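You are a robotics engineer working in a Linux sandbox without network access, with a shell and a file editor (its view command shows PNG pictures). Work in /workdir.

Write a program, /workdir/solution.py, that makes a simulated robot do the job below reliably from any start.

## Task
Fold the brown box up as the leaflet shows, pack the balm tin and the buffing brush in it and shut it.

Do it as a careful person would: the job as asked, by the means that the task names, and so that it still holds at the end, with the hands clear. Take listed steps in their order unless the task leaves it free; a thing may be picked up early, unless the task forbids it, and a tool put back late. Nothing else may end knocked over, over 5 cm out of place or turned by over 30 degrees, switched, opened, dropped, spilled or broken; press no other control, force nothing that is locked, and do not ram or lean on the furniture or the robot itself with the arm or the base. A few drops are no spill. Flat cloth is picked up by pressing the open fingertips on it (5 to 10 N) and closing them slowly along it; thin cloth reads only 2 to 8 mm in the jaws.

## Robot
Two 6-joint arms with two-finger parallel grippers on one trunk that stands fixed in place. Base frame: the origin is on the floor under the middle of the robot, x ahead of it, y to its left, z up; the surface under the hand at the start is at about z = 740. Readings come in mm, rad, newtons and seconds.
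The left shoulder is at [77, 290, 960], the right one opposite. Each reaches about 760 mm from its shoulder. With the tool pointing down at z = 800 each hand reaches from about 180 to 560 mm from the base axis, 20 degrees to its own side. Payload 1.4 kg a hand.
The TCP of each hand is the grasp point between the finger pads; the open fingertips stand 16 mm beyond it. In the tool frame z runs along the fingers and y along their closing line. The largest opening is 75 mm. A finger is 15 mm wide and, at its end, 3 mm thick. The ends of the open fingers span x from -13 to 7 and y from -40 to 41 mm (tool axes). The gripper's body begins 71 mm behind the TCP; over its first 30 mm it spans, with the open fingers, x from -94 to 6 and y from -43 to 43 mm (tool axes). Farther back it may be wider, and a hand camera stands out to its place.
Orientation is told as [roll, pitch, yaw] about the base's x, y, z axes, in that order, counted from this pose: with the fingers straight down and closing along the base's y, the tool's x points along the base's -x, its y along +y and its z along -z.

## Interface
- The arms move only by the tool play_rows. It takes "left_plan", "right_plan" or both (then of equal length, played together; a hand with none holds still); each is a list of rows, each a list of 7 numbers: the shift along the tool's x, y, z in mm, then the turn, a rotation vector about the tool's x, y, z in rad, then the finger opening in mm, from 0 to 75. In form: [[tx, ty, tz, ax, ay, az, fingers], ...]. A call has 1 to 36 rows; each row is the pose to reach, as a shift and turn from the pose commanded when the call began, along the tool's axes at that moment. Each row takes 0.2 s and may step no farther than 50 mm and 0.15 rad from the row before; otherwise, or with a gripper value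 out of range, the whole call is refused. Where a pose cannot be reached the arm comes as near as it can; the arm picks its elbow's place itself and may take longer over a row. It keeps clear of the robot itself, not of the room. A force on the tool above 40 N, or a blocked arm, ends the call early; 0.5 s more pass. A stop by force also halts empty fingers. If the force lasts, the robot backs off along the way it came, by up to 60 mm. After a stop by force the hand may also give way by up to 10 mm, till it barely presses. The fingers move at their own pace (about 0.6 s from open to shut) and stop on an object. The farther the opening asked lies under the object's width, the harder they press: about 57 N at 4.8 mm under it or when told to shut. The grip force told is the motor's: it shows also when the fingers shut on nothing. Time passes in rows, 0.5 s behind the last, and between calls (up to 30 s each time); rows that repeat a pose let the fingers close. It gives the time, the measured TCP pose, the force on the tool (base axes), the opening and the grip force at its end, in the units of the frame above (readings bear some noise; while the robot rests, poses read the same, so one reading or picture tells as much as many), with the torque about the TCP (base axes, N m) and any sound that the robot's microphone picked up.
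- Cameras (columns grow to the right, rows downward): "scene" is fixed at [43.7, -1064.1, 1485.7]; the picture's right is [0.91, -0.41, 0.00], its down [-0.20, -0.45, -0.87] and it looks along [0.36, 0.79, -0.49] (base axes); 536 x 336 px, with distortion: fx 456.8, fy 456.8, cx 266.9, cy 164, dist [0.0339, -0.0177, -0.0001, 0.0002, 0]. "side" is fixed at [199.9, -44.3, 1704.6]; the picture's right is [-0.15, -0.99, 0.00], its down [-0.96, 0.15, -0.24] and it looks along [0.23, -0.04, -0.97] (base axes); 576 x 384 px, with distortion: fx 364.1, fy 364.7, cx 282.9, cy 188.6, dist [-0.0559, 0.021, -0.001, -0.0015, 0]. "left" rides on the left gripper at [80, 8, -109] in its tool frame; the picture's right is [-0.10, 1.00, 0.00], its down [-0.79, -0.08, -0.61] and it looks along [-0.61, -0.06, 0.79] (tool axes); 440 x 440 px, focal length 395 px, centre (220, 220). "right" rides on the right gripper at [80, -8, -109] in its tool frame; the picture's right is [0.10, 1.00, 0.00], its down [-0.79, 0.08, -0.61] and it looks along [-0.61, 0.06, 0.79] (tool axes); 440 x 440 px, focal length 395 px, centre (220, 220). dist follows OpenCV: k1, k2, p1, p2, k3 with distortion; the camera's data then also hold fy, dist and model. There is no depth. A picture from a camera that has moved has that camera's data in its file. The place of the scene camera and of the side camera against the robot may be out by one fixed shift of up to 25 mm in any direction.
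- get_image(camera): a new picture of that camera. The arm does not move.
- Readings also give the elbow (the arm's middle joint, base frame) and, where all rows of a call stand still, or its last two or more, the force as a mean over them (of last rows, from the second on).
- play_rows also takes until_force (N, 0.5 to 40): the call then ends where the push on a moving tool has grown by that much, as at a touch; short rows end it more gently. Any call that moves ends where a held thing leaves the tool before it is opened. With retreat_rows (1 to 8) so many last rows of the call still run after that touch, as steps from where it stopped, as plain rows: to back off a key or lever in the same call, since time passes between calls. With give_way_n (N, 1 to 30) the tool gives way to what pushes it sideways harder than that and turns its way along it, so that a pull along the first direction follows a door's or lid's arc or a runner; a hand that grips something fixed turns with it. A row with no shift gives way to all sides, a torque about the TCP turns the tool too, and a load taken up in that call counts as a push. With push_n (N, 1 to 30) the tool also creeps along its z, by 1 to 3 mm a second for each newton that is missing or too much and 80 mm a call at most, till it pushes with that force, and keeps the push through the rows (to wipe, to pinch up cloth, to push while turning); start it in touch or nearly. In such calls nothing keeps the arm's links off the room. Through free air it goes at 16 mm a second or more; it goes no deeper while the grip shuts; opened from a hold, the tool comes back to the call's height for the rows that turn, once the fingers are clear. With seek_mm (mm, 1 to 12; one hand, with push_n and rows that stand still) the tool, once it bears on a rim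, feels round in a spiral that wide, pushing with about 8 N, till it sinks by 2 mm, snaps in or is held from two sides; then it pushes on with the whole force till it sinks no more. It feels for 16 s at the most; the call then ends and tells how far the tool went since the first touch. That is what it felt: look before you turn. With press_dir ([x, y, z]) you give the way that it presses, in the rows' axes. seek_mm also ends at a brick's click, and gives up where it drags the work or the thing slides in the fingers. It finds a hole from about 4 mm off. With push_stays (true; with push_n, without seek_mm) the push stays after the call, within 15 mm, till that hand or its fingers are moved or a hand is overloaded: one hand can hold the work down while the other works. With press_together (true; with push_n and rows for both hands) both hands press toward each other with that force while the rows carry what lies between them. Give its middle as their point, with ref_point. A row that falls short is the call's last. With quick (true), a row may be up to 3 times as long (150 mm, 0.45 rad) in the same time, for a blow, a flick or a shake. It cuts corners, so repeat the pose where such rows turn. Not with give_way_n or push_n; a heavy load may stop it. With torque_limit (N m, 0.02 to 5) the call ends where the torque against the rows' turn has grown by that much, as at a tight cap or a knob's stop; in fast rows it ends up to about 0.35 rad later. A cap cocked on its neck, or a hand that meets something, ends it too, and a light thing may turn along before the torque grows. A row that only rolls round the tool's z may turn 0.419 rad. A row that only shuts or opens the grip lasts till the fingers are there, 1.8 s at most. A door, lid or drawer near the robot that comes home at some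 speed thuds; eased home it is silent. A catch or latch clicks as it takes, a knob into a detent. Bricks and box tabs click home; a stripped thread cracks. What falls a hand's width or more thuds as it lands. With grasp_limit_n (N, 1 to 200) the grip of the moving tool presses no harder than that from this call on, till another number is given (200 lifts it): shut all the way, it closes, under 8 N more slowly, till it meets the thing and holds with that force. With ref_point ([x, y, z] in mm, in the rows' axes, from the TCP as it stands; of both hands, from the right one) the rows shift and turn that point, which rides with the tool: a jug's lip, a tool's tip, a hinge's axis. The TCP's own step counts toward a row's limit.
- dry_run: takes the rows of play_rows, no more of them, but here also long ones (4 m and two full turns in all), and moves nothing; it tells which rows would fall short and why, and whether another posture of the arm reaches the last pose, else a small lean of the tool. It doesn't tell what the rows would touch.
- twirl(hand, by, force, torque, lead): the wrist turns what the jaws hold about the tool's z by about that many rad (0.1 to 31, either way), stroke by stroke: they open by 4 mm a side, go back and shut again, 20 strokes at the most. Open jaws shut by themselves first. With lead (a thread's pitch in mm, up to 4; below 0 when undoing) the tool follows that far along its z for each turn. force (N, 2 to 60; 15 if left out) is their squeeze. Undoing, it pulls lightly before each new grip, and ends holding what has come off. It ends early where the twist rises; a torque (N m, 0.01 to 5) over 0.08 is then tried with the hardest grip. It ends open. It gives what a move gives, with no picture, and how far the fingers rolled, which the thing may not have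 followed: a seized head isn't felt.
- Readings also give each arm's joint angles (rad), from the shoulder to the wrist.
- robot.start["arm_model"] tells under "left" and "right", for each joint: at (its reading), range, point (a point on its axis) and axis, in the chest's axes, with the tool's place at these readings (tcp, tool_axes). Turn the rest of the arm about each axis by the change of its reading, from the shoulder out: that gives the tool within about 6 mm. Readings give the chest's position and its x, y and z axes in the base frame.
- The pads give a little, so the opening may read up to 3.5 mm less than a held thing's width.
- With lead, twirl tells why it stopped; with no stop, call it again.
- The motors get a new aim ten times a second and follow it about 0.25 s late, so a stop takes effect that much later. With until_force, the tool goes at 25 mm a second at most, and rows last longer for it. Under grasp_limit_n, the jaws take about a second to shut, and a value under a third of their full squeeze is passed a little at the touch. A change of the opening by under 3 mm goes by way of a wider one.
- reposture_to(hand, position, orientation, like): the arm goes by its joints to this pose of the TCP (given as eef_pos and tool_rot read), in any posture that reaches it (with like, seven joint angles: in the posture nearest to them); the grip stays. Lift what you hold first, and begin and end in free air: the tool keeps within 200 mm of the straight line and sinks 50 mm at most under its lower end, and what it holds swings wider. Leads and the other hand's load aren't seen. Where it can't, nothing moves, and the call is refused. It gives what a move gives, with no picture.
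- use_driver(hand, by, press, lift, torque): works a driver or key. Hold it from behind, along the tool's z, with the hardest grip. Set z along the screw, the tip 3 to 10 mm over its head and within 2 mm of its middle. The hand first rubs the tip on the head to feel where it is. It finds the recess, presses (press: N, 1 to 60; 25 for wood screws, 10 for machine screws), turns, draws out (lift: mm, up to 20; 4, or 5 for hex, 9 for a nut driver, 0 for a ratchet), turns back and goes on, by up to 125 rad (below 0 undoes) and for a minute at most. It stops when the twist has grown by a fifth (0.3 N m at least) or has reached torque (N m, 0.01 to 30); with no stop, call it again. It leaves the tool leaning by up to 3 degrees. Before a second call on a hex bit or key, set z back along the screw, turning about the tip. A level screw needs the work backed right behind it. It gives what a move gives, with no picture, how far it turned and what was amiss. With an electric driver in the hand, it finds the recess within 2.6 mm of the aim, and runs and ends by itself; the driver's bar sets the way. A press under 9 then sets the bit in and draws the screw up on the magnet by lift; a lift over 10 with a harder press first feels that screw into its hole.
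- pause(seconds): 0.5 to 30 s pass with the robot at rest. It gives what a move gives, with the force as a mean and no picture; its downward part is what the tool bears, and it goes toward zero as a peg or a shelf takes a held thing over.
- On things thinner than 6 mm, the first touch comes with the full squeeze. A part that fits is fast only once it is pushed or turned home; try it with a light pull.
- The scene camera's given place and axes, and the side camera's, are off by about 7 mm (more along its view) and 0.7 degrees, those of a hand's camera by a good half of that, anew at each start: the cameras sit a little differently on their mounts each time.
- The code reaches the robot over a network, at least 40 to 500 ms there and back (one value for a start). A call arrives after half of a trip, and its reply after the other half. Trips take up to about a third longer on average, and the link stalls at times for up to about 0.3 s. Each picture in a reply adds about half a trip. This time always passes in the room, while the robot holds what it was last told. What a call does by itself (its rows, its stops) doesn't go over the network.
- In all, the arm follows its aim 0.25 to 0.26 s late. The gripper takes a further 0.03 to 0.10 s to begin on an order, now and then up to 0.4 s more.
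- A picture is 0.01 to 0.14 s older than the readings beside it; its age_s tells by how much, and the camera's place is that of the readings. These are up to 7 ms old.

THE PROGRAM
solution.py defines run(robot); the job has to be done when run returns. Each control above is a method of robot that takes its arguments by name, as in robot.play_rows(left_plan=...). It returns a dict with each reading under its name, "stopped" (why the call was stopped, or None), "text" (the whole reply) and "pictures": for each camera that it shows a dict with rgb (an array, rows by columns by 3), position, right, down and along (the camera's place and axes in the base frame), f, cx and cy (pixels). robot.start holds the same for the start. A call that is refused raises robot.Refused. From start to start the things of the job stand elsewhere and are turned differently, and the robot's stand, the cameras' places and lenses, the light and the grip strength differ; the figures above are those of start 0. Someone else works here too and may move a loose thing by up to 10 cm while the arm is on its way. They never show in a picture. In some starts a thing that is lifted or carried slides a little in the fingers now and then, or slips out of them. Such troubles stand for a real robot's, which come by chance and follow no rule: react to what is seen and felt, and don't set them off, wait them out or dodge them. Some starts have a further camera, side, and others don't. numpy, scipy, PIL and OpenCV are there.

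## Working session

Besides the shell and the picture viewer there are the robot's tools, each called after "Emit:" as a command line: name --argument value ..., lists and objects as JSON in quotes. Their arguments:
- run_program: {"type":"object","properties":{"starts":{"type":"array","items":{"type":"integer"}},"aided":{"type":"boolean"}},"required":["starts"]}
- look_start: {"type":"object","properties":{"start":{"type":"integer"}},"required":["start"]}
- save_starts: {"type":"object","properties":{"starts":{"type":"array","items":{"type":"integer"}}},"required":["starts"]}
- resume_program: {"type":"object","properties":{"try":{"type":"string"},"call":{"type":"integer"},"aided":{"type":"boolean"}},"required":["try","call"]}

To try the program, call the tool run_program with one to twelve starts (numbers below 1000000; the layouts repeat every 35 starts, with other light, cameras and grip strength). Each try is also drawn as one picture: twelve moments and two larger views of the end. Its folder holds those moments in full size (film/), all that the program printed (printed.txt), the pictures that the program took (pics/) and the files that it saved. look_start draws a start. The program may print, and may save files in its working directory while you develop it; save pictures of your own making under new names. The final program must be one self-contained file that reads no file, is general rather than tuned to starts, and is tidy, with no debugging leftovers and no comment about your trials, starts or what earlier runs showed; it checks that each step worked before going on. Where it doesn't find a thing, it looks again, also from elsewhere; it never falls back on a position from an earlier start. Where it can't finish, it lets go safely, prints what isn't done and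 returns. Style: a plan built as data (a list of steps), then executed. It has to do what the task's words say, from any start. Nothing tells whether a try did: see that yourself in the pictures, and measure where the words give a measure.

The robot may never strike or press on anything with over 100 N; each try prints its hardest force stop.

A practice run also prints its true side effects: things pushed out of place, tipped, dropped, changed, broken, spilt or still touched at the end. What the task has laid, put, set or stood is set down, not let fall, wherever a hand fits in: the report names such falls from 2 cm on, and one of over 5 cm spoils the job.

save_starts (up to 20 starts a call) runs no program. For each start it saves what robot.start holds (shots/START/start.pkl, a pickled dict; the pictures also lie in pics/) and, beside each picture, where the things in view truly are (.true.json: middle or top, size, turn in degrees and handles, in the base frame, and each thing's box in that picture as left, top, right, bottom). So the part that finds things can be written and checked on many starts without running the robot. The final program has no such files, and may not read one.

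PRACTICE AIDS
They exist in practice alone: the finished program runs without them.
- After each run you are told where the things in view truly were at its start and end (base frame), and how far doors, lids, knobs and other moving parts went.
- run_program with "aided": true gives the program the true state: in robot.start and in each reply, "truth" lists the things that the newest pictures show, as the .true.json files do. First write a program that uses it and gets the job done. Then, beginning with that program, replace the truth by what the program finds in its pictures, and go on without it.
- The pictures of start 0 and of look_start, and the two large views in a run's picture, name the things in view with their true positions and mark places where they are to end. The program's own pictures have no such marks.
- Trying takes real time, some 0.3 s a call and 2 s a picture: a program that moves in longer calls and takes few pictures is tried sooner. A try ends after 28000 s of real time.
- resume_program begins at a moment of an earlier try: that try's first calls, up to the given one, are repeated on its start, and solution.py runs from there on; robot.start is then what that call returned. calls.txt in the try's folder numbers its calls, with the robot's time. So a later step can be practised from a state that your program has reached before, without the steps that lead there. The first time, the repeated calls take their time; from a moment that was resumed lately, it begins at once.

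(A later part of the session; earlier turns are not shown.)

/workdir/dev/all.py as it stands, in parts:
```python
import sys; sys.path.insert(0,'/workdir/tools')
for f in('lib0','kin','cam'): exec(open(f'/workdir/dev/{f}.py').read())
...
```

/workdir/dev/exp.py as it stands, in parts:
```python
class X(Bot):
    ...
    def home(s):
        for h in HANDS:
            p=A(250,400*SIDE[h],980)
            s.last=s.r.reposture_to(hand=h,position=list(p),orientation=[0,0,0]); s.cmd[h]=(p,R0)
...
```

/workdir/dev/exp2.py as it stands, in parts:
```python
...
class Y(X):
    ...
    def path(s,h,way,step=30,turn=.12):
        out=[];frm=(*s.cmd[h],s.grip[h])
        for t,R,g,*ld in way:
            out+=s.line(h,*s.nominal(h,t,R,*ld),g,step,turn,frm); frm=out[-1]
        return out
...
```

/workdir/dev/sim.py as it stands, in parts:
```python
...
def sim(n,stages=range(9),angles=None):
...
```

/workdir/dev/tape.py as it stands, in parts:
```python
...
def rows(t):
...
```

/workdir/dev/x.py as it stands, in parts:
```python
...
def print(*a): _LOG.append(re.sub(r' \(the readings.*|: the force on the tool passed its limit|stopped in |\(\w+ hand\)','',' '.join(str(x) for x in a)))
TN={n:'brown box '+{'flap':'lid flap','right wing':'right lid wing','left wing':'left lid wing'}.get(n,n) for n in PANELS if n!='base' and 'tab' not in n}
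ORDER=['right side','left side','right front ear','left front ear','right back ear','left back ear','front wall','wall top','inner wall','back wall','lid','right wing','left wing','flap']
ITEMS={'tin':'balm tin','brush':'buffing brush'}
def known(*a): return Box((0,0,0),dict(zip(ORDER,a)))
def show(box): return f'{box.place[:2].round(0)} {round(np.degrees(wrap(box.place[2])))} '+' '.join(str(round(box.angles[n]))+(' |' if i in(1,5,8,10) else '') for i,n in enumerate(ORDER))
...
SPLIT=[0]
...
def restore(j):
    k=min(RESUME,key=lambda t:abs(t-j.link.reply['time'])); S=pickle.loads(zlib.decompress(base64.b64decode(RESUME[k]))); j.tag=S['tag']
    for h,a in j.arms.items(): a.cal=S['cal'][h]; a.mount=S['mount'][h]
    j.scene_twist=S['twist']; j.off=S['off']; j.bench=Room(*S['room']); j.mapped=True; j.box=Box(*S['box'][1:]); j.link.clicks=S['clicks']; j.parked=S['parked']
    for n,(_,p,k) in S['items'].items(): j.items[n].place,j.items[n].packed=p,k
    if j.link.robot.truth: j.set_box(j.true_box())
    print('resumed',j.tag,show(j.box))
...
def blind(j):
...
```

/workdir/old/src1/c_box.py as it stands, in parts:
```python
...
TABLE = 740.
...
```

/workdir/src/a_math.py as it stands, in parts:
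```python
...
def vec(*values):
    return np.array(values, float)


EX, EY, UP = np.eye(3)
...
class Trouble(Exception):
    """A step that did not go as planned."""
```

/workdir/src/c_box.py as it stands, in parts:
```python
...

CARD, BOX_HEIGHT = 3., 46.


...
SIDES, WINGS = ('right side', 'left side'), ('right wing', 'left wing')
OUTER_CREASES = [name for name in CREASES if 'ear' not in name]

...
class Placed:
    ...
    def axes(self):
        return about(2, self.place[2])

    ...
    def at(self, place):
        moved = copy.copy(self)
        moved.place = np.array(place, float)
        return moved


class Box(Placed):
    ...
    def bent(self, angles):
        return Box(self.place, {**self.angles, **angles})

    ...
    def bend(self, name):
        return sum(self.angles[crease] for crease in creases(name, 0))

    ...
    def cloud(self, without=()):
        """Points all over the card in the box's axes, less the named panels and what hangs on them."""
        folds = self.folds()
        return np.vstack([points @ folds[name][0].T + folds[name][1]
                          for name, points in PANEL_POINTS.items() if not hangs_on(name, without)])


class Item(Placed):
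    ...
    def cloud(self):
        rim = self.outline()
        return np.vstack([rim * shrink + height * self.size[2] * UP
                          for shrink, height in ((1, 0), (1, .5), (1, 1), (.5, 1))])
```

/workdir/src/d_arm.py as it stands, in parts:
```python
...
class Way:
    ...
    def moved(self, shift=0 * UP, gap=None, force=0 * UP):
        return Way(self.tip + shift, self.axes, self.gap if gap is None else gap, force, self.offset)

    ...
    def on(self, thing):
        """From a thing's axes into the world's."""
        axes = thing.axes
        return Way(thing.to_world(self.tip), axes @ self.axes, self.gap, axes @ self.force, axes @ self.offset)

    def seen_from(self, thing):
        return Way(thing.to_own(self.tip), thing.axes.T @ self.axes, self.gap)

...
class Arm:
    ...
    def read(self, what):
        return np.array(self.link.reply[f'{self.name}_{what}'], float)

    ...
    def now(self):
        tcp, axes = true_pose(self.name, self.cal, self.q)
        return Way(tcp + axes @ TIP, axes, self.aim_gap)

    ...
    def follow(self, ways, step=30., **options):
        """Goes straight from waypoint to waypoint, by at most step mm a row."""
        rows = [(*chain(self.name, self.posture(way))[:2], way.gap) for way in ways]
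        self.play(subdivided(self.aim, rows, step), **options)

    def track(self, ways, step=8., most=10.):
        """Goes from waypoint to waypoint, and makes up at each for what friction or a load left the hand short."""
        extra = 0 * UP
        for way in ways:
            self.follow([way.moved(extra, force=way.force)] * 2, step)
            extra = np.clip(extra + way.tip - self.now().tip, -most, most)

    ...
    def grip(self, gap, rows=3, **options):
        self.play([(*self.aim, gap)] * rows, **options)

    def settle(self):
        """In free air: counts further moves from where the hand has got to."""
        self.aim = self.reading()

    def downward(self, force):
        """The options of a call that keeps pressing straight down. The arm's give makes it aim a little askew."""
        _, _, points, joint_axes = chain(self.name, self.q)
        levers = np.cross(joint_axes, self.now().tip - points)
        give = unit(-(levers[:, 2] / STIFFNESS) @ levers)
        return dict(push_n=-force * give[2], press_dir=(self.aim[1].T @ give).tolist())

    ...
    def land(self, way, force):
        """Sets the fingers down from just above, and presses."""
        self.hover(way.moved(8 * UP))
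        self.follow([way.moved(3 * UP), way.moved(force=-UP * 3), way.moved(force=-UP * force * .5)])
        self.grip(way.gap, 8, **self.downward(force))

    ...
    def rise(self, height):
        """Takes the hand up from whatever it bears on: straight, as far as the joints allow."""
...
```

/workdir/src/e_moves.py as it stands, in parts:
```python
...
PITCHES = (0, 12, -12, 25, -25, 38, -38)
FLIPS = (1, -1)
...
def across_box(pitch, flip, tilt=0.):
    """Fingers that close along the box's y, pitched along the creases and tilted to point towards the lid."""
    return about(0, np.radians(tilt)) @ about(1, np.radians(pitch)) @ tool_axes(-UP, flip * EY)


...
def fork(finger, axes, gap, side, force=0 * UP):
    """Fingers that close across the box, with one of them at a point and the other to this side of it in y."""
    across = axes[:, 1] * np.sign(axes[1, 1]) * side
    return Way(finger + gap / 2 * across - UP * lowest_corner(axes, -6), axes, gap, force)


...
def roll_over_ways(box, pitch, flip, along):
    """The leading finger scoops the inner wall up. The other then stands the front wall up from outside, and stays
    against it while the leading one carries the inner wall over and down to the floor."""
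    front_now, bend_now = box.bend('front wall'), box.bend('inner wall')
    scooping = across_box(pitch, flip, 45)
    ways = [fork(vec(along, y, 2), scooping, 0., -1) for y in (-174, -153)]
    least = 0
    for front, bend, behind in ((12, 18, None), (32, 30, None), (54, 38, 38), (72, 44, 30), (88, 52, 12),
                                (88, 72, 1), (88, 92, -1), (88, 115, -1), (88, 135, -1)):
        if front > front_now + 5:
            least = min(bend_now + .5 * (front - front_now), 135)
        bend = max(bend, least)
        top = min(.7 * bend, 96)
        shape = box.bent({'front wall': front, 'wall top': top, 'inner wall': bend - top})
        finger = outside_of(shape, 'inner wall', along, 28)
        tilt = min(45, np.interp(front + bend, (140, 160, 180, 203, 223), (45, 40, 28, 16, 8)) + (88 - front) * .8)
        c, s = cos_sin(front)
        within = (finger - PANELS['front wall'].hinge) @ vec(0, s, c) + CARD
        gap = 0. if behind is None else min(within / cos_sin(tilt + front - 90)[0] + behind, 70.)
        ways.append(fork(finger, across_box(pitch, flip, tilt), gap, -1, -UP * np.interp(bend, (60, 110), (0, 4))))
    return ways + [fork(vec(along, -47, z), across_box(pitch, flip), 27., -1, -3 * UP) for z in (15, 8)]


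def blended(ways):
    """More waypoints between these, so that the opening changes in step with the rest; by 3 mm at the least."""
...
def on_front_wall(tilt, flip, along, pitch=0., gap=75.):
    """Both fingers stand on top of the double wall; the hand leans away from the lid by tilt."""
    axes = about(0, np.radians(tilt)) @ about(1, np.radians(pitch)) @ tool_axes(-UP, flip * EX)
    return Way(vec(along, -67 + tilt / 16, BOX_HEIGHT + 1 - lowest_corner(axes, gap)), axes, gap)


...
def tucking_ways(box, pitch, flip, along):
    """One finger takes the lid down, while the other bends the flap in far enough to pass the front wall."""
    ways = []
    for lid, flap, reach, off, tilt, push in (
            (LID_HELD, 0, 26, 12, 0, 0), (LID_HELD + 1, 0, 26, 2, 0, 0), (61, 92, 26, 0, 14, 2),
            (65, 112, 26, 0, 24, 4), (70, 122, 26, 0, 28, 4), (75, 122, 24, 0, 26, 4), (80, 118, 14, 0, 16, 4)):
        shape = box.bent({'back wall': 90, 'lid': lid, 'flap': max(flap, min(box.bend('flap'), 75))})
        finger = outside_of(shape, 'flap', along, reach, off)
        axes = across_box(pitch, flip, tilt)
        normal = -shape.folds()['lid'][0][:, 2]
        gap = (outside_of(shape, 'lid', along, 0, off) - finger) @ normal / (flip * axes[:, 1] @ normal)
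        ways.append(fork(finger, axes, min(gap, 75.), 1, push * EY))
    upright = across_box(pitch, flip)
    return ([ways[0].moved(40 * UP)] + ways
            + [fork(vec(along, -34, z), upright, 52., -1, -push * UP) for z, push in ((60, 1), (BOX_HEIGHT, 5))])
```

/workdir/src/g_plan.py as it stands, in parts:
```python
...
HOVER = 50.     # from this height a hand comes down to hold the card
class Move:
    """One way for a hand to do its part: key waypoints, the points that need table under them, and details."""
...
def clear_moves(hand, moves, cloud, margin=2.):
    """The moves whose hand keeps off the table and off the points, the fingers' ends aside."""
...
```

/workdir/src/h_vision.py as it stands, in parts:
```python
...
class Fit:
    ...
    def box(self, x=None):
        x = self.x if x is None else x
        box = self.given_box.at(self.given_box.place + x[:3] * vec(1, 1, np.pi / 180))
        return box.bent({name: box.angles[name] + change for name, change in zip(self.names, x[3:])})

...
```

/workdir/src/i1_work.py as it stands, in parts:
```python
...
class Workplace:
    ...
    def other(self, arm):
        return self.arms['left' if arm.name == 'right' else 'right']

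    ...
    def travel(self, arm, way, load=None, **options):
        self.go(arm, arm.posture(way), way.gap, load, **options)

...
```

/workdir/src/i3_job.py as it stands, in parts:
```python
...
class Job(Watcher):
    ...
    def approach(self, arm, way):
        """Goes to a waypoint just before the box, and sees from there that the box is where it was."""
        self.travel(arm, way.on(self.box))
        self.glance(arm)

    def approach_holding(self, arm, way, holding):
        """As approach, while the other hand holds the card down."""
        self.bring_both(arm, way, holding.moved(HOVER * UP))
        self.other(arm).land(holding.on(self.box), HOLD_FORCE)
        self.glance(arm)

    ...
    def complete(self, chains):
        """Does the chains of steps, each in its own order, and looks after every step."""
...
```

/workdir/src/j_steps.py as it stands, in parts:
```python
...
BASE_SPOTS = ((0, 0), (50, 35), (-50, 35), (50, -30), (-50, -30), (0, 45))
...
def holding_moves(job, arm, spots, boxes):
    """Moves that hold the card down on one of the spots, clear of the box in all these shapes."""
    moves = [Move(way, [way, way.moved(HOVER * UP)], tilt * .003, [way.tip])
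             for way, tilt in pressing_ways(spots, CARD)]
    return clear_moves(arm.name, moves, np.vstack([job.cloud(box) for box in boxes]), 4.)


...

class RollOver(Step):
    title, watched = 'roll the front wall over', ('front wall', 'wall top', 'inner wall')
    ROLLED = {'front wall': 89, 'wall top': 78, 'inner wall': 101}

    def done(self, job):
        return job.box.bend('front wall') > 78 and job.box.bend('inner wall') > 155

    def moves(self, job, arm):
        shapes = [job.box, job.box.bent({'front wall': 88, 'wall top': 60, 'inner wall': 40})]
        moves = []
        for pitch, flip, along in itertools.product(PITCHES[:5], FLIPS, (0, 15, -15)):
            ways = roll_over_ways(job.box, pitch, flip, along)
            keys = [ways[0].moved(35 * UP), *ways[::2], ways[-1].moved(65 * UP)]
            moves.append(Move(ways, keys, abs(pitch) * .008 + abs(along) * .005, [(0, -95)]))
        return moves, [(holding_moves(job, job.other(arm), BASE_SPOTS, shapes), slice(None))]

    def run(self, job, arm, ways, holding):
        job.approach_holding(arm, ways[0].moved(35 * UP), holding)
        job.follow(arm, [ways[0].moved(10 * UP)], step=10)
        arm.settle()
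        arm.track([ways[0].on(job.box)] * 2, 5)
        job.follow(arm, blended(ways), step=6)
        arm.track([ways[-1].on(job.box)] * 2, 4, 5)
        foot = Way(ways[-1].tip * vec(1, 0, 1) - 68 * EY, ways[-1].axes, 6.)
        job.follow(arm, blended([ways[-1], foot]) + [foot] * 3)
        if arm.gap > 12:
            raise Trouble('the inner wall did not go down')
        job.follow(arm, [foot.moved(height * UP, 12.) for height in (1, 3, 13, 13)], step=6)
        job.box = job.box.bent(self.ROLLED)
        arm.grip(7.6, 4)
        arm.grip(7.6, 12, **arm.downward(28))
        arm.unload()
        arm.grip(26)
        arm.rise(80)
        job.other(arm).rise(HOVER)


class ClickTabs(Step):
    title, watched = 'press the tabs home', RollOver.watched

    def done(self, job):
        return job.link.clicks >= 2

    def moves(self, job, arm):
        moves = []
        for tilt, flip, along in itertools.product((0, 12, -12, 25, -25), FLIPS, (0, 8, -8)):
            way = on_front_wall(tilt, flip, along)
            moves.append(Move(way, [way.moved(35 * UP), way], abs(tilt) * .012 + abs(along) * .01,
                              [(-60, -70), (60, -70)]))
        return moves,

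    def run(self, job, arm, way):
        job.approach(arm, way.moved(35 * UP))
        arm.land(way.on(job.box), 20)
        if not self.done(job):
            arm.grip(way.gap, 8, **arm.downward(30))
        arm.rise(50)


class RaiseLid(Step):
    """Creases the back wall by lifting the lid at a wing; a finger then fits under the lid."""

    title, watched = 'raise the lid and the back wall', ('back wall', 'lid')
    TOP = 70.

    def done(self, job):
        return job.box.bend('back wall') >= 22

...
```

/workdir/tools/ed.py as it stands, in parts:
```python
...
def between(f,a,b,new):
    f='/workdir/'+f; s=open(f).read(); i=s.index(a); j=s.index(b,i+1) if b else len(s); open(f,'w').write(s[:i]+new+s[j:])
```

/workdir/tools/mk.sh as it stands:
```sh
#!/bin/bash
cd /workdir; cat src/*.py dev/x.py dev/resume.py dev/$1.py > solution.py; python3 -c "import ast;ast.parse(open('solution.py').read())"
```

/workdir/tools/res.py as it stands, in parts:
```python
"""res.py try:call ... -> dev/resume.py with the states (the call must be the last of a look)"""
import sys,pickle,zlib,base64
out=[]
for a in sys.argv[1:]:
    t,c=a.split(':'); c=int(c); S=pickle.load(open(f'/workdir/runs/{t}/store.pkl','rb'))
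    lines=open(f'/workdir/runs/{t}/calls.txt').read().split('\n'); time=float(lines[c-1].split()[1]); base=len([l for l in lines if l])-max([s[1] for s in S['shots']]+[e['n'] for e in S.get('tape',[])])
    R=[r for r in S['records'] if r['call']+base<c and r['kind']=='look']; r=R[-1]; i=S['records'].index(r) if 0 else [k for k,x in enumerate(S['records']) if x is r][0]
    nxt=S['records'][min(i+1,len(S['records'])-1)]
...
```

```bash
cd /workdir; export OMP_NUM_THREADS=1 OPENBLAS_NUM_THREADS=1; cat > /tmp/e.py <<'E'
import sys; sys.path.insert(0,'/workdir/tools'); from ed import *
between('src/j_steps.py','class RollOver','class ClickTabs','''class RollOver(Step):
    """One hand rolls the wall over and keeps it shut; the other holds the base, and then presses the tabs home."""

    title, watched = 'roll the front wall over', ('front wall', 'wall top', 'inner wall')
    ROLLED = {'front wall': 89, 'wall top': 85, 'inner wall': 95}

    def done(self, job):
        return job.box.bend('front wall') > 78 and job.box.bend('inner wall') > 155

    def moves(self, job, arm):
        shapes = [job.box, job.box.bent({'front wall': 88, 'wall top': 60, 'inner wall': 40})]
        moves, presses = [], []
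        for pitch, flip, along in itertools.product(PITCHES[:5], FLIPS, (0, 25, -25, 50, -50)):
            ways = roll_over_ways(job.box, pitch, flip, along)
            keys = [ways[0].moved(35 * UP), *ways[:-2:2], ways[-1], ways[-1].moved(60 * UP)]
            moves.append(Move(ways, keys, abs(pitch) * .008 + abs(along) * .002, [(0, -95)]))
        for tilt, flip, end, pitch in itertools.product((0, 12, -12), FLIPS, FLIPS, (0, 14, 28, 40)):
            way = on_front_wall(tilt, flip, 70 * end, -pitch * end, 0.)
            presses.append(Move(way, [way, way.moved(30 * UP)], abs(tilt) * .01 + pitch * .004))
        return (clear_moves(arm.name, moves, job.cloud(without=['front wall', *FRONT_EARS]), 0.),
                [(holding_moves(job, job.other(arm), BASE_SPOTS, shapes), slice(None)), (presses, slice(-2, -1))])

    def run(self, job, arm, ways, holding, pressing):
        helper = job.other(arm)
        job.approach_holding(arm, ways[0].moved(35 * UP), holding)
        job.follow(arm, [ways[0].moved(10 * UP)], step=10)
        arm.settle()
        arm.track([ways[0].on(job.box)] * 2, 5)
        job.follow(arm, blended(ways[:-1]), step=6)
        if arm.now().tip[2] > TABLE + 30:
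            raise Trouble('the fingers did not get down beside the wall')
        job.follow(arm, blended(ways[-2:]) + ways[-1:] * 3)
        if arm.gap > 14:
            raise Trouble('the inner wall did not go down')
        job.box = job.box.bent(self.ROLLED)
        helper.rise(HOVER)
        job.travel(helper, pressing.moved(30 * UP).on(job.box))
        ClickTabs.press(job, helper, pressing)
        arm.grip(26)
        arm.rise(80)


''')
between('src/j_steps.py','''        job.approach(arm, way.moved(35 * UP))
        arm.land(way.on(job.box), 20)''','class RaiseLid','''        job.approach(arm, way.moved(35 * UP))
        self.press(job, arm, way)

    @staticmethod
    def press(job, arm, way):
        arm.land(way.on(job.box), 20)
        if job.link.clicks < 2:
            arm.grip(way.gap, 8, **arm.downward(30))
        arm.rise(50)


''')
sub('src/c_box.py',"OUTER_CREASES =","FRONT_EARS, BACK_EARS = ('right front ear', 'left front ear'), ('right back ear', 'left back ear')\nOUTER_CREASES =")
sub('src/e_moves.py','''    return ways + [fork(vec(along, -47, z), across_box(pitch, flip), 27., -1, -3 * UP) for z in (15, 8)]''',
'''    upright = across_box(pitch, flip)
    return ways + [fork(vec(along, y, z), upright, gap, -1, -push * UP) for y, z, gap, push in (
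        (-47, 15, 27., 3), (-47, 12, 27., 3), (-63, 12, 10., 0))]''')
E
python3 /tmp/e.py
cat > /tmp/p.py <<'E'
import sys; sys.argv=sys.argv[:1]; exec(open('/workdir/dev/sim.py').read())
builtins.print(on_front_wall(0,1,70,-28,0.).axes[:,2], on_front_wall(0,1,70,28,0.).axes[:,2])
E
python3 /tmp/p.py
```

```text
[ 0.47  0.   -0.88] [-0.47  0.   -0.88]
```

```bash
cd /workdir; export OMP_NUM_THREADS=1 OPENBLAS_NUM_THREADS=1; sed -i 's/70 \* end, -pitch \* end/70 * end, pitch * end/' src/j_steps.py
python3 tools/res.py 081_start3:213 081_start7:251 081_start0:271 081_start5:234 081_start12:190 081_start3:237
cat > dev/r1.py <<'E'
_ro=RollOver.run
def _run(self,job,arm,ways,*a):
    f=job.follow; print('along',round(ways[0].tip[0]),'pt',ways[-1].axes[:,2],'hold',a[0].tip.round(),a[0].axes[:,2],'press',a[1].tip.round(),a[1].axes[:,2])
    def g(*a,**k):
        SPLIT[0]=5
        try: f(*a,**k)
        finally: SPLIT[0]=0
    job.follow=g
    try: _ro(self,job,arm,ways,*a)
    finally: job.follow=f
RollOver.run=_run
RollOver.tries=2
def main(j,L,R):
    restore(j); blind(j)
    j.complete([[RollOver(),ClickTabs()]])
E
tools/mk.sh r1
```

```text
081_start3:213 632.5 0 212
081_start7:251 623.9 0 250
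081_start0:271 727.3 0 270
081_start5:234 607.0 0 233
081_start12:190 495.7 0 189
081_start3:237 698.8 0 236
```

Emit:
resume_program --try "081_start0" --call 271 --aided true

```text
start 0: the program ran to its end; ended at 949 s after 92 calls; force stops 1, the hardest at 40 N; side effects: none; picture: runs/082_start0/film.png
truly, at the start (base frame, mm): brown box middle [440.0, -101.0, 741.0], turned -148.0 degrees; balm tin middle [366.0, 123.0, 752.0], turned 37.0 degrees; brown box inside top [441.0, -103.0, 743.0], turned -148.0 degrees; buffing brush middle [637.0, 54.0, 754.0], turned 19.0 degrees; brown box right side middle [344.0, -161.0, 741.0], turned to 0.0 degrees (shut 90.0, open 0.0); brown box right front ear middle [294.0, -81.0, 741.0], turned to -0.0 degrees (shut 90.0, open 0.0); brown box inner wall middle [364.0, 19.0, 741.0], turned to 0.0 degrees (shut 90.0, open 0.0); brown box wall top middle [377.0, -1.0, 741.0], turned to -0.0 degrees (shut 90.0, open 0.0); brown box right back ear middle [394.0, -240.0, 741.0], turned to 0.0 degrees (shut 90.0, open 0.0); brown box front wall middle [391.0, -22.0, 741.0], turned to -0.0 degrees (shut 90.0, open 0.0); brown box left front ear middle [485.0, 39.0, 741.0], turned to -0.0 degrees (shut 90.0, open 0.0); brown box back wall middle [490.0, -180.0, 741.0], turned to -0.0 degrees (shut 90.0, open 0.0); brown box right lid wing middle [450.0, -312.0, 741.0], turned to 0.0 degrees (shut 90.0, open 0.0); brown box lid middle [536.0, -255.0, 741.0], turned to 0.0 degrees (shut 90.0, open 0.0); brown box left side middle [536.0, -41.0, 741.0], turned to 0.0 degrees (shut 90.0, open 0.0); brown box left back ear middle [585.0, -120.0, 741.0], turned to 0.0 degrees (shut 90.0, open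 0.0)
truly, at the end (base frame, mm): brown box middle [437.0, -162.0, 750.0], turned -47.0 degrees; balm tin middle [366.0, 123.0, 752.0], turned 37.0 degrees; brown box inside top [439.0, -160.0, 752.0], turned -47.0 degrees; buffing brush middle [637.0, 54.0, 754.0], turned 19.0 degrees; brown box left side middle [372.0, -96.0, 771.0], turned to 87.0 degrees (shut 90.0, open 0.0); brown box left back ear middle [439.0, -66.0, 781.0], turned to 85.3 degrees (shut 90.0, open 0.0); brown box left front ear middle [339.0, -164.0, 764.0], turned to 84.7 degrees (shut 90.0, open 0.0); brown box inner wall middle [375.0, -221.0, 790.0], turned to 70.7 degrees (shut 90.0, open 0.0); brown box front wall middle [375.0, -221.0, 757.0], turned to 50.9 degrees (shut 90.0, open 0.0); brown box wall top middle [363.0, -232.0, 775.0], turned to 30.3 degrees (shut 90.0, open 0.0); brown box back wall middle [503.0, -99.0, 750.0], turned to -30.3 degrees (shut 90.0, open 0.0); brown box left lid wing middle [485.0, 26.0, 786.0], turned to 1.4 degrees (shut 90.0, open 0.0); brown box right back ear middle [531.0, -167.0, 781.0], turned to 92.7 degrees (shut 90.0, open 0.0); brown box right front ear middle [430.0, -259.0, 765.0], turned to 86.5 degrees (shut 90.0, open 0.0); brown box lid middle [555.0, -50.0, 784.0], turned to 63.0 degrees (shut 90.0, open 0.0); brown box right side middle [499.0, -231.0, 771.0], turned to 86.7 degrees (shut 90.0, open 0.0)
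truly, parts that move: brown box right side turns from 90 (shut) to 0 (open) degrees: 0 at the start, 0 to 146.3 on the way, 86.7 at the end; brown box right front ear turns from 90 (shut) to 0 (open) degrees: -0 at the start, -23.4 to 146.5 on the way, 86.5 at the end; brown box inner wall turns from 90 (shut) to 0 (open) degrees: 0 at the start, 0 to 119.5 on the way, 70.7 at the end; brown box wall top turns from 90 (shut) to 0 (open) degrees: -0 at the start, -0 to 73.4 on the way, 30.3 at the end; brown box right back ear turns from 90 (shut) to 0 (open) degrees: 0 at the start, -23.9 to 158.1 on the way, 92.7 at the end; brown box front wall turns from 90 (shut) to 0 (open) degrees: -0 at the start, -0.3 to 92 on the way, 50.9 at the end; brown box left front ear turns from 90 (shut) to 0 (open) degrees: -0 at the start, -27.8 to 143.2 on the way, 84.7 at the end; brown box back wall turns from 90 (shut) to 0 (open) degrees: -0 at the start, -100.1 to 11.8 on the way, -30.3 at the end
ERR
```

```bash
cd /workdir; export OMP_NUM_THREADS=1 OPENBLAS_NUM_THREADS=1; tools/log.sh 082; grep along runs/082_start0/log.txt; python3 dev/tape.py 082_start0 1 62 fw wt iw
```

```text
== 082_start0
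 resumed 081_start0:271 [397 -178] -171 85 88 | 86 83 93 86 | 0 12 4 | 0 0 | 0 0 0 slide RLside to [422 -253] -41 c14 @420,-255,-43 rs85 ls88 rfe86 lfe83 rbe93 lbe86 wt12 iw4; along 50 pt [0 0 -1] hold [-50 35 6] [0.67 -0 -0.74] press [-70 -67 49] [0.64 0 -0.77] roll front wall over R 0.9/0.5 c49 @428,-273,-42 rs88 rfe89 lfe89 fw87 wt54 iw96; along 50 pt [0 0 -1] hold [-50 35 6] [0.67 -0 -0.74] press [-70 -68 50] [0.64 -0.16 -0.75] roll front wall over R 0.8/0.3 W:Rarm stopped (row 5 at 40 N c81 @337,-411,-28 rfe86 lfe85 fw51 wt30 iw71 l85; slide RLside to [437 -161] -48 c92 @437,-159,-47 l63; Trouble(it did not manage to roll front wall over) [(run, 2504), (main, 2544), (complete, 2013)] [] end t 948.9 cpu 23
along 50 pt [ 0.  0. -1.] hold [-50.  35.   6.] [ 0.67 -0.   -0.74] press [-70. -67.  49.] [ 0.64  0.   -0.77]
along 50 pt [ 0.  0. -1.] hold [-50.  35.   6.] [ 0.67 -0.   -0.74] press [-70. -68.  50.] [ 0.64 -0.16 -0.75]
7 R close_ -90,2,62 F0,1,2 g26 lag4,2,1 a0,12,4   
8 R track -94,2,54 F7,0,1 g26 lag-1,2,-1 a0,12,4   
9 R track -94,0,31 F1,0,1 g26 lag-3,2,0 a0,12,4   
10 R close_ -93,2,30 F1,0,0 g2 lag0,1,-3 a0,12,4 box0,-2,-1   
11 R slide -92,2,31 F-1,-1,-2 g2 lag0,2,-2 a0,12,4 box-10,81,129 tilt1  
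12 R grip -91,3,31 F-1,-2,0 g30 lag1,3,-2 a0,12,4   
13 R let_go -93,3,67 F1,1,-2 g30 lag1,3,-4 a0,12,4   
14 R wait -93,2,67 F-1,1,-2 g30  a0,12,4   
along 50 pt [ 0.  0. -1.] hold [-50.  35.   6.] [ 0.67 -0.   -0.74] press [-70. -67.  49.]|roll front wall over R 0.9/0.5
18 L hover -48,35,15 F0,0,2 g0 lag2,0,1 a0,12,4   
19 L land -53,35,2 F-10,1,19 g0 lag27,-4,26 a0,12,4 box3,1,0   
20 L grip -54,35,0 F-10,1,28 g0 lag28,-4,24 a0,12,4   
21 R g 46,-173,14 F-3,0,2 g0 lag-3,0,2 a0,12,4 box2,-1,0   
22 R track 50,-172,2 F-2,0,2 g0 lag1,1,0 a0,12,4   
23 R track 51,-173,2 F-3,1,2 g0 lag2,2,0 a0,12,4   
24 R g 46,-155,1 F2,-9,3 g0 lag-1,-2,-1 a0,14,5   
25 R g 48,-146,24 F1,-2,-3 g0 lag1,-1,-4 a9,22,9   
26 R g 49,-131,46 F4,-4,-4 g0 lag2,-1,-4 a23,27,11   
27 R g 48,-128,50 F-1,-3,-2 g13 lag2,-2,-3 a33,27,11 box1,2,1   
28 R g 48,-126,50 F3,-5,1 g29 lag2,-2,-2 a39,29,11   
29 R g 48,-125,48 F-4,-2,2 g46 lag2,-3,-2 a46,28,11   
30 R g 45,-123,47 F1,-2,1 g62 lag0,-2,-2 a54,28,11   
31 R g 45,-93,52 F2,-3,-1 g62 lag0,0,1 a77,27,11   
32 R g 45,-72,50 F-1,-5,0 g53 lag-1,0,2 a91,30,11   
33 R g 45,-58,42 F1,-3,5 g40 lag0,6,6 a92,61,16   
34 R g 45,-61,19 F-2,-2,6 g25 lag-1,5,6 a88,73,76   
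35 R g 46,-62,16 F-1,-1,4 g28 lag0,4,6 a87,72,78   
36 R g 46,-67,15 F-4,-2,-1 g14  a89,67,105  STOP 
37 R g 45,-68,14 F0,0,1 g14 lag0,3,3 a89,67,105   
38 R g 46,-69,13 F1,0,3 g13 lag0,1,1 a89,66,106   
39 L rise -44,32,48 F0,1,-4 g0 lag-3,0,-9 a90,68,112   
41 L hover -74,-68,56 F-2,1,3 g0 lag-1,0,-1 a90,65,115   
42 L land -76,-66,45 F-3,-1,13 g0 lag18,1,26 a90,70,110 box2,1,-1   
43 L grip -77,-65,43 F-6,-2,20 g0 lag18,1,23 a90,70,108   
44 L grip -80,-63,36 F-9,0,26 g0 lag15,3,16 a90,70,108   
45 L unload -74,-65,48 F-5,2,5 g0 lag-16,-3,-46 a90,70,108   
46 L rise -79,-61,78 F1,-1,-3 g0 lag-5,4,-20 a90,70,109   
47 R grip 45,-62,13 F-3,-2,1 g26 lag1,1,1 a88,58,97 box2,-6,0   
48 R rise 37,-59,88 F0,0,-4 g26 lag2,0,-4 a87,54,96 box9,-4,1 tilt17  
49 R wait 37,-60,89 F1,1,-3 g26  a87,54,96 tilt18  
along 50 pt [ 0.  0. -1.] hold [-50.  35.   6.] [ 0.67 -0.   -0.74] press [-70. -68.  50.]|roll front wall over R 0.8/0.3
55 L hover -59,158,18 F3,7,3 g0 lag7,5,3 a91,60,119 box8,-122,-3 tilt40  
56 L hover -69,157,10 F-4,10,1 g0 lag-4,3,-5 a91,60,119 tilt40  
57 L hover -67,156,9 F-7,10,1 g0 lag-5,2,-6 a91,61,119 box-4,-1,0 tilt40  
58 L hover -66,153,8 F8,6,-2 g0 lag-5,-1,-6 a91,61,119 tilt40  
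59 L land -67,151,1 F-2,7,17 g0 lag21,-6,26 a91,61,119 box-1,1,0 tilt41  
60 L grip -61,153,-2 F-7,8,24 g0 lag20,-6,23 a91,61,119 box-3,0,2 tilt42  
61 R g 51,-67,25 F-3,2,0 g8 lag2,3,-2 a91,60,119 box4,-36,-3 tilt45  
62 R g 51,-65,18 F-3,2,2 g8 lag3,7,1 a91,60,119 box5,-44,-1 tilt47  
```

```bash
cd /workdir; export OMP_NUM_THREADS=1 OPENBLAS_NUM_THREADS=1; python3 dev/tape.py 081_start5 244 266 fw wt iw; python3 dev/tape.py 081_start12 200 222 fw wt iw
```

```text
244 R track -15,-174,4 F-3,6,2 g0 lag3,0,1 a0,13,2   
245 R run -13,-114,48 F2,-6,-1 g61  a60,32,10   
246 R run -12,-60,24 F-2,2,3 g30  a86,82,56  STOP 
247 R run -14,-59,12 F3,-1,3 g27 lag7,1,4 a89,94,58 box0,2,1   
248 R track -14,-59,12 F2,-1,4 g27 lag7,1,4 a89,94,58   
249 R track -15,-61,11 F2,1,6 g27 lag9,1,5 a89,95,58   
250 R run -14,-69,11 F2,0,6 g9 lag2,2,1 a90,74,106 box-2,2,0   
251 R run -16,-68,22 F1,0,-3 g12 lag0,2,-1 a90,75,104   
252 R grip -16,-69,23 F-1,2,0 g9 lag-1,2,-1 a90,75,105   
253 R grip -21,-67,17 F1,2,20 g9 lag-6,2,-5 a90,77,103   
254 R unload -16,-67,21 F-2,0,3 g9 lag-21,4,-15 a90,77,103   
255 R grip -24,-62,17 F0,0,1 g26 lag-8,5,-4 a90,77,102   
256 R rise -23,-64,96 F0,1,-2 g26 lag1,-2,-1 a90,77,102   
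257 L rise 4,40,47 F-1,0,-2 g0 lag-2,2,-9 a90,77,102   
258 L wait 3,41,47 F2,-5,-2 g0  a90,77,102   
press tabs home R 1.0/1.0
262 R hover -3,-65,56 F0,0,2 g75 lag-3,2,1 a90,77,102   
263 R hover -1,-66,55 F-4,2,1 g75 lag-1,1,0 a90,77,102   
264 R land -1,-68,44 F-1,-1,12 g75 lag5,2,5 a89,81,98   click
265 R grip -1,-67,43 F2,0,18 g74 lag4,2,3 a91,88,91   
266 R unload 6,-69,46 F-2,2,0 g75 lag-8,-5,-10 a89,88,91   
200 R track 1,-175,2 F-2,2,2 g0 lag1,0,-1 a0,10,5   
201 R run 0,-115,46 F2,-5,-1 g61  a63,24,13   
202 R run 1,-60,9 F-1,-1,6 g27 lag3,0,2 a91,98,55   
203 R track 1,-60,9 F-2,0,6 g27 lag3,0,1 a91,98,55   
204 R track 1,-60,8 F0,-1,5 g27 lag4,0,0 a91,98,56   
205 R run 1,-71,9 F-4,1,3 g9 lag1,-2,0 a90,71,110   
206 R run 2,-70,19 F0,0,-3 g11 lag2,-1,-4 a90,70,108   
207 R grip 2,-71,19 F-1,-1,0 g9 lag2,-2,-3 a90,70,110   
208 R grip -3,-68,6 F1,-2,19 g9 lag-3,1,-16 a91,80,101   click
209 R unload 2,-70,9 F-1,1,0 g9 lag-16,5,-9 a90,80,100   
210 R grip -6,-69,7 F-1,0,2 g26 lag-9,1,-1 a89,80,99   
211 R rise -6,-68,85 F0,-1,-3 g26 lag0,1,-2 a89,80,99   
212 L unload 0,42,5 F-1,4,6 g0 lag-12,21,-34 a89,80,99   
213 L rise -3,50,38 F-1,0,-3 g0 lag-4,9,-18 a89,80,99 box-1,2,0   
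214 L wait -4,51,37 F0,0,-4 g0  a89,80,99   
lift right wing R 1.0/0.8
217 R hover 88,173,12 F0,-1,3 g75 lag-4,-1,2 a89,80,99   
218 R hover 92,174,9 F-5,-2,2 g75 lag-1,0,-1 a89,80,99   
219 R land 90,173,0 F-5,-2,17 g74 lag6,2,9 a89,80,99   
220 R grip 88,172,-3 F0,0,24 g74 lag3,1,6 a89,80,99   
221 R grip 84,173,-2 F0,0,25 g67 lag4,2,7 a89,80,99 box2,1,-1   
222 R run 59,172,3 F-3,-1,8 g2 lag9,5,2 a89,80,99 box6,1,-1   
```

```bash
cd /workdir; export OMP_NUM_THREADS=1 OPENBLAS_NUM_THREADS=1; cat > /tmp/p.py <<'E'
import sys; a=sys.argv[1:]; sys.argv=sys.argv[:1]; exec(open('/workdir/dev/tape.py').read().split("if __name__")[0])
S=rows(a[0]); h=a[3]
for e in S['tape']:
    if int(a[1])<=e['n']<=int(a[2]): print(e['n'],e['r']['time'],e[h][0].round(),e[h][1][:,2].round(2),e['r'][h+'_finger_gap'],e['r'][h+'_grip_force'],e.get('aim',[0,0,0])[2],[round(e['B'].angles[k]) for k in('front wall','wall top','inner wall','right front ear','left front ear','right side','left side')],e['r']['stopped'])
E
python3 /tmp/p.py 082_start0 34 47 right
```

```text
34 801.2 [ 45. -61.  19.] [-0.01  0.03 -1.  ] 25.4 3.3 27.0 [88, 73, 76, 90, 90, 88, 88] None
35 802.6 [ 46. -62.  16.] [-0.01  0.03 -1.  ] 27.6 0.6 27.0 [87, 72, 78, 89, 89, 88, 88] None
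36 804.7 [ 46. -67.  15.] [-0.    0.02 -1.  ] 13.6 2.9 0 [89, 67, 105, 90, 90, 88, 88] stopped in row 5 (right hand): the held thing left the tool; the commanded pose is now the measured one
37 805.6 [ 45. -68.  14.] [-0.    0.01 -1.  ] 13.6 2.6 13.399999999999999 [89, 67, 105, 90, 90, 88, 88] None
38 807.6 [ 46. -69.  13.] [ 0.  0. -1.] 13.3 1.6 10.0 [89, 66, 106, 90, 90, 88, 88] None
39 809.9 [ 47. -70.  13.] [ 0. -0. -1.] 9.1 5.4 0.0 [90, 68, 112, 90, 90, 88, 88] None
40 814.2 [ 47. -67.  12.] [ 0. -0. -1.] 12.7 4.6 0.0 [90, 64, 110, 90, 90, 88, 88] None
41 816.3 [ 47. -69.  12.] [ 0. -0. -1.] 9.1 9.0 0.0 [90, 65, 115, 90, 90, 88, 88] None
42 818.1 [ 47. -69.  12.] [ 0. -0. -1.] 9.0 15.6 0.0 [90, 70, 110, 90, 90, 88, 88] None
43 820.4 [ 46. -69.  11.] [ 0. -0. -1.] 10.3 4.7 0.0 [90, 70, 108, 90, 90, 88, 88] None
44 822.7 [ 46. -68.  11.] [ 0.01  0.   -1.  ] 10.2 4.1 0.0 [90, 70, 108, 90, 90, 88, 88] None
45 825.1 [ 46. -68.  12.] [ 0.  0. -1.] 10.2 4.0 0.0 [90, 70, 108, 90, 90, 88, 88] None
46 826.8 [ 46. -68.  12.] [ 0.  0. -1.] 10.2 4.2 0.0 [90, 70, 109, 90, 90, 88, 88] None
47 832.9 [ 45. -62.  13.] [ 0.  0. -1.] 26.4 1.0 26 [88, 58, 97, 89, 89, 88, 88] None
```

```bash
cd /workdir; export OMP_NUM_THREADS=1 OPENBLAS_NUM_THREADS=1; cat > /tmp/e.py <<'E'
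import sys; sys.path.insert(0,'/workdir/tools'); from ed import *
between('src/j_steps.py','''        job.follow(arm, blended(ways[-2:]) + ways[-1:] * 3)''','class ClickTabs','''        job.follow(arm, blended(ways[-2:]))
        arm.grip(0, 2, grasp_limit_n=22)
        if arm.gap > 12:
            raise Trouble('the inner wall did not go down')
        arm.settle()
        arm.follow([arm.now().moved(gap=0., force=-6 * UP)] * 2, grasp_limit_n=12)
        shift = (arm.now().seen_from(job.box).tip[1] - DOUBLE_WALL) * job.box.axes[:, 1]
        job.box = job.box.bent(self.ROLLED).at(job.box.place + shift)
        helper.rise(HOVER)
        job.travel(helper, pressing.moved(30 * UP).on(job.box))
        ClickTabs.press(job, helper, pressing)
        arm.grip(40, grasp_limit_n=200)
        arm.rise(60)
        helper.rise(50)


''')
sub('src/j_steps.py','''        self.press(job, arm, way)

''','''        self.press(job, arm, way)
        arm.rise(50)

''')
sub('src/j_steps.py','''            arm.grip(way.gap, 8, **arm.downward(30))
        arm.rise(50)
''','''            arm.grip(way.gap, 8, **arm.downward(30))
''')
sub('src/j_steps.py','(presses, slice(-2, -1))','(presses, slice(-2, None))')
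sub('src/e_moves.py','(-63, 12, 10., 0)','(-60, 12, 14., 0)')
sub('src/c_box.py','CARD, BOX_HEIGHT = 3., 46.','CARD, BOX_HEIGHT = 3., 46.\nDOUBLE_WALL = -68.      # the middle of the front wall, once it is rolled over')
E
python3 /tmp/e.py; sed -i 's/SPLIT\[0\]=5/SPLIT[0]=0/' dev/r1.py; tools/mk.sh r1
```

```text
(no output)
```

Emit:
resume_program --try "081_start3" --call 213 --aided true

```text
start 3: the program ran to its end; ended at 864 s after 76 calls; force stops 0; side effects: none; picture: runs/083_start3/film.png
truly, at the start (base frame, mm): brown box middle [431.0, -93.0, 741.0], turned 144.0 degrees; balm tin middle [441.0, 124.0, 752.0], turned -102.0 degrees; brown box inside top [430.0, -94.0, 743.0], turned 144.0 degrees; buffing brush middle [564.0, 168.0, 754.0], turned -71.0 degrees; brown box right back ear middle [285.0, -100.0, 741.0], turned to 0.0 degrees (shut 90.0, open 0.0); brown box back wall middle [375.0, -168.0, 741.0], turned to -0.0 degrees (shut 90.0, open 0.0); brown box right side middle [339.0, -26.0, 741.0], turned to 0.0 degrees (shut 90.0, open 0.0); brown box right lid wing middle [238.0, -180.0, 741.0], turned to 0.0 degrees (shut 90.0, open 0.0); brown box lid middle [323.0, -239.0, 741.0], turned to -0.0 degrees (shut 90.0, open 0.0); brown box left back ear middle [467.0, -234.0, 741.0], turned to 0.0 degrees (shut 90.0, open 0.0); brown box right front ear middle [396.0, 51.0, 741.0], turned to -0.0 degrees (shut 90.0, open 0.0); brown box lid flap middle [274.0, -306.0, 741.0], turned to 0.0 degrees (shut 90.0, open 0.0); brown box front wall middle [486.0, -18.0, 741.0], turned to -0.0 degrees (shut 90.0, open 0.0); brown box left lid wing middle [405.0, -302.0, 741.0], turned to 0.0 degrees (shut 90.0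, open 0.0); brown box left side middle [522.0, -160.0, 741.0], turned to 0.0 degrees (shut 90.0, open 0.0); brown box wall top middle [501.0, 3.0, 741.0], turned to -0.0 degrees (shut 90.0, open 0.0)
truly, at the end (base frame, mm): brown box middle [406.0, -104.0, 742.0], turned -142.0 degrees; balm tin middle [442.0, 125.0, 752.0], turned -103.0 degrees; brown box inside top [408.0, -106.0, 743.0], turned -142.0 degrees; buffing brush middle [564.0, 168.0, 754.0], turned -71.0 degrees; brown box right side middle [333.0, -161.0, 763.0], turned to 86.0 degrees (shut 90.0, open 0.0); brown box right front ear middle [315.0, -94.0, 765.0], turned to 98.3 degrees (shut 90.0, open 0.0); brown box right back ear middle [394.0, -200.0, 765.0], turned to 90.7 degrees (shut 90.0, open 0.0); brown box inner wall middle [358.0, -41.0, 797.0], turned to 64.2 degrees (shut 90.0, open 0.0); brown box wall top middle [348.0, -29.0, 781.0], turned to 21.4 degrees (shut 90.0, open 0.0); brown box front wall middle [355.0, -38.0, 760.0], turned to 56.9 degrees (shut 90.0, open 0.0); brown box back wall middle [464.0, -178.0, 742.0], turned to -0.0 degrees (shut 90.0, open 0.0); brown box left front ear middle [419.0, -13.0, 764.0], turned to 98.7 degrees (shut 90.0, open 0.0); brown box left back ear middle [501.0, -115.0, 764.0], turned to 94.3 degrees (shut 90.0, open 0.0); brown box right lid wing middle [438.0, -313.0, 742.0], turned to 0.5 degrees (shut 90.0, open 0.0); brown box left side middle [480.0, -47.0, 763.0], turned to 87.2 degrees (shut 90.0, open 0.0); brown box lid middle [518.0, -247.0, 741.0], turned to 0.0 degrees (shut 90.0, open 0.0)
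truly, parts that move: brown box right back ear turns from 90 (shut) to 0 (open) degrees: 0 at the start, -25.7 to 153.1 on the way, 90.7 at the end; brown box back wall turns from 90 (shut) to 0 (open) degrees: -0 at the start, -2.2 to 0.9 on the way, -0 at the end; brown box right side turns from 90 (shut) to 0 (open) degrees: 0 at the start, 0 to 146.9 on the way, 86 at the end; brown box right lid wing turns from 90 (shut) to 0 (open) degrees: 0 at the start, 0 to 0.6 on the way, 0.5 at the end; brown box lid turns from 90 (shut) to 0 (open) degrees: -0 at the start, -0.4 to 2.5 on the way, 0 at the end; brown box left back ear turns from 90 (shut) to 0 (open) degrees: 0 at the start, -24.7 to 159.2 on the way, 94.3 at the end; brown box right front ear turns from 90 (shut) to 0 (open) degrees: -0 at the start, -25.2 to 169.8 on the way, 98.3 at the end; brown box lid flap turns from 90 (shut) to 0 (open) degrees: 0 at the start, 0 to 0.3 on the way, 0.3 at the end
ERR
```

```bash
cd /workdir; export OMP_NUM_THREADS=1 OPENBLAS_NUM_THREADS=1; tools/log.sh 083; python3 dev/tape.py 083_start3 14 62 fw wt iw
```

```text
== 083_start3
 resumed 081_start3:213 [409 -242] 11 87 85 | 83 87 91 94 | 0 7 11 | 0 0 | 0 1 0 slide RRside to [409 -117] -149 c15 @417,-115,-152 rs85 ls85 rfe83 lfe87 rbe91 lbe94 wt7 iw11; along -50 pt [0 0 -1] hold [0 45 5] [-0.3 -0.3 -0.91] press [70 -67 49] [-0.64 0 -0.77] roll front wall over L 0.5/0.1 W:inner wall did not go down. c36 rs70 ls70 rfe98 lfe99 fw57 wt72 iw14; slide RRside to [418 -65] -152 c46 @423,-59,-151; along -25 pt [0 0 -1] hold [0 45 5] [-0.3 -0.3 -0.91] press [70 -68 50] [-0.64 -0.16 -0.75] roll front wall over L 0.5/0.1 W:inner wall did not go down. c66 rs87 ls87 wt21 iw64; slide RRside to [400 -109] -142 c76 @405,-104,-142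; Trouble(it did not manage to roll front wall over) [(run, 2510), (main, 2550), (complete, 2014)] [] end t 863.9 cpu 26
14 R let_go 101,0,68 F0,0,-2 g30 lag-2,-3,-3 a0,7,11   
15 R wait 103,0,67 F0,0,-2 g30  a0,7,11   
along -50 pt [ 0.  0. -1.] hold [ 0. 45.  5.] [-0.3  -0.3  -0.91] press [ 70. -67.  49.] [|roll front wall over L 0.5/0.1
19 R hover -5,44,12 F0,1,2 g0 lag-5,-1,-1 a0,7,11   
20 R hover -2,46,11 F-2,0,-1 g0 lag-2,1,-2 a0,7,11   
21 R land 6,45,2 F3,-1,11 g0 lag-7,-5,9 a0,7,11   
22 R grip 8,44,0 F-2,1,23 g0 lag-5,-6,7 a0,7,11   
23 L g -50,-176,11 F1,-1,3 g0 lag0,-2,-1 a0,7,11   
24 L track -51,-172,3 F1,-1,3 g0 lag-1,2,1 a0,7,11   
25 L track -50,-173,2 F0,1,4 g0 lag-1,4,1 a0,7,11   
26 L g -49,-113,48 F1,-5,3 g63  a62,19,21   
27 L g -54,-52,25 F0,4,4 g30  a106,95,24  STOP 
28 L g -53,-58,16 F1,-1,12 g28 lag-6,6,8 a100,113,23   
29 L g -54,-63,18 F-1,2,11 g20 lag-5,4,6 a89,130,16   
30 L grip -53,-64,18 F2,-8,10 g21 lag-4,4,6 a89,131,16   
While about to roll the front wall over: the inner wall did not go down.
31 L grip -52,-66,14 F1,0,3 g45 lag-3,2,2 a80,123,20   
32 L rise -51,-64,76 F-1,1,-2 g46 lag1,1,-8 a57,72,14   
33 R grip 7,33,8 F2,0,11 g24 lag-6,-16,15 a57,72,14   
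34 R unload 7,32,10 F2,0,4 g25 lag4,6,-8 a57,72,14   
35 R rise 2,34,76 F0,0,-2 g25 lag-4,3,-3 a57,72,14   
36 R wait 5,33,77 F-2,1,-2 g25  a57,72,14   
slide right right side to [418. -65.] -152 goal [418. -65.] -152 cost 550 of 2362
39 R close_ 111,0,60 F0,0,2 g26 lag-1,0,2 a57,72,14   
40 R track 107,1,52 F3,1,2 g26 lag-3,1,0 a57,72,14   
41 R track 101,0,30 F-1,-1,2 g26 lag-3,1,1 a57,72,14   
42 R close_ 103,2,31 F0,0,0 g2 lag-4,1,0 a57,72,14 box-6,0,0   
43 R slide 103,0,33 F2,2,1 g2 lag-6,-1,2 a57,72,14 box-26,-46,1   
44 R grip 103,1,32 F2,1,2 g30 lag-6,0,2 a57,72,14   
45 R let_go 113,-1,67 F-3,0,0 g30 lag-9,-1,1 a57,72,14   
46 R wait 115,0,67 F-2,0,-3 g30  a57,72,14   
along -25 pt [ 0.  0. -1.] hold [ 0. 45.  5.] [-0.3  -0.3  -0.91] press [ 70. -68.  50.] [|roll front wall over L 0.5/0.1
50 R hover 1,42,14 F0,0,2 g0 lag1,-3,1 a57,72,14   
51 R hover -1,45,13 F3,-2,1 g0 lag-1,0,0 a57,72,14   
52 R land 3,43,2 F0,1,13 g0 lag-14,-10,16 a57,72,14   
53 R grip 5,43,0 F2,3,23 g0 lag-11,-10,15 a57,72,14   
54 L g -24,-174,10 F1,0,3 g0 lag1,0,-2 a57,72,14   
55 L track -25,-172,2 F1,-2,2 g0 lag0,2,0 a57,72,14   
56 L track -26,-173,1 F1,2,0 g0 lag0,2,-1 a57,72,14   
57 L g -22,-109,48 F2,-2,3 g64  a57,72,14   
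58 L g -21,-59,30 F-5,-12,26 g39 lag1,5,21 a82,2,114 box-2,1,-1   
59 L g -22,-60,29 F-4,0,23 g39 lag0,9,17 a84,-1,116   
60 L grip -22,-59,30 F-3,-1,22 g39 lag-1,10,18 a84,1,113   
While about to roll the front wall over: the inner wall did not go down.
61 L grip -20,-66,16 F0,0,2 g64 lag2,2,5 a57,20,64   
62 L rise -22,-63,82 F-1,1,-2 g64 lag-2,4,-5 a57,21,64   
```

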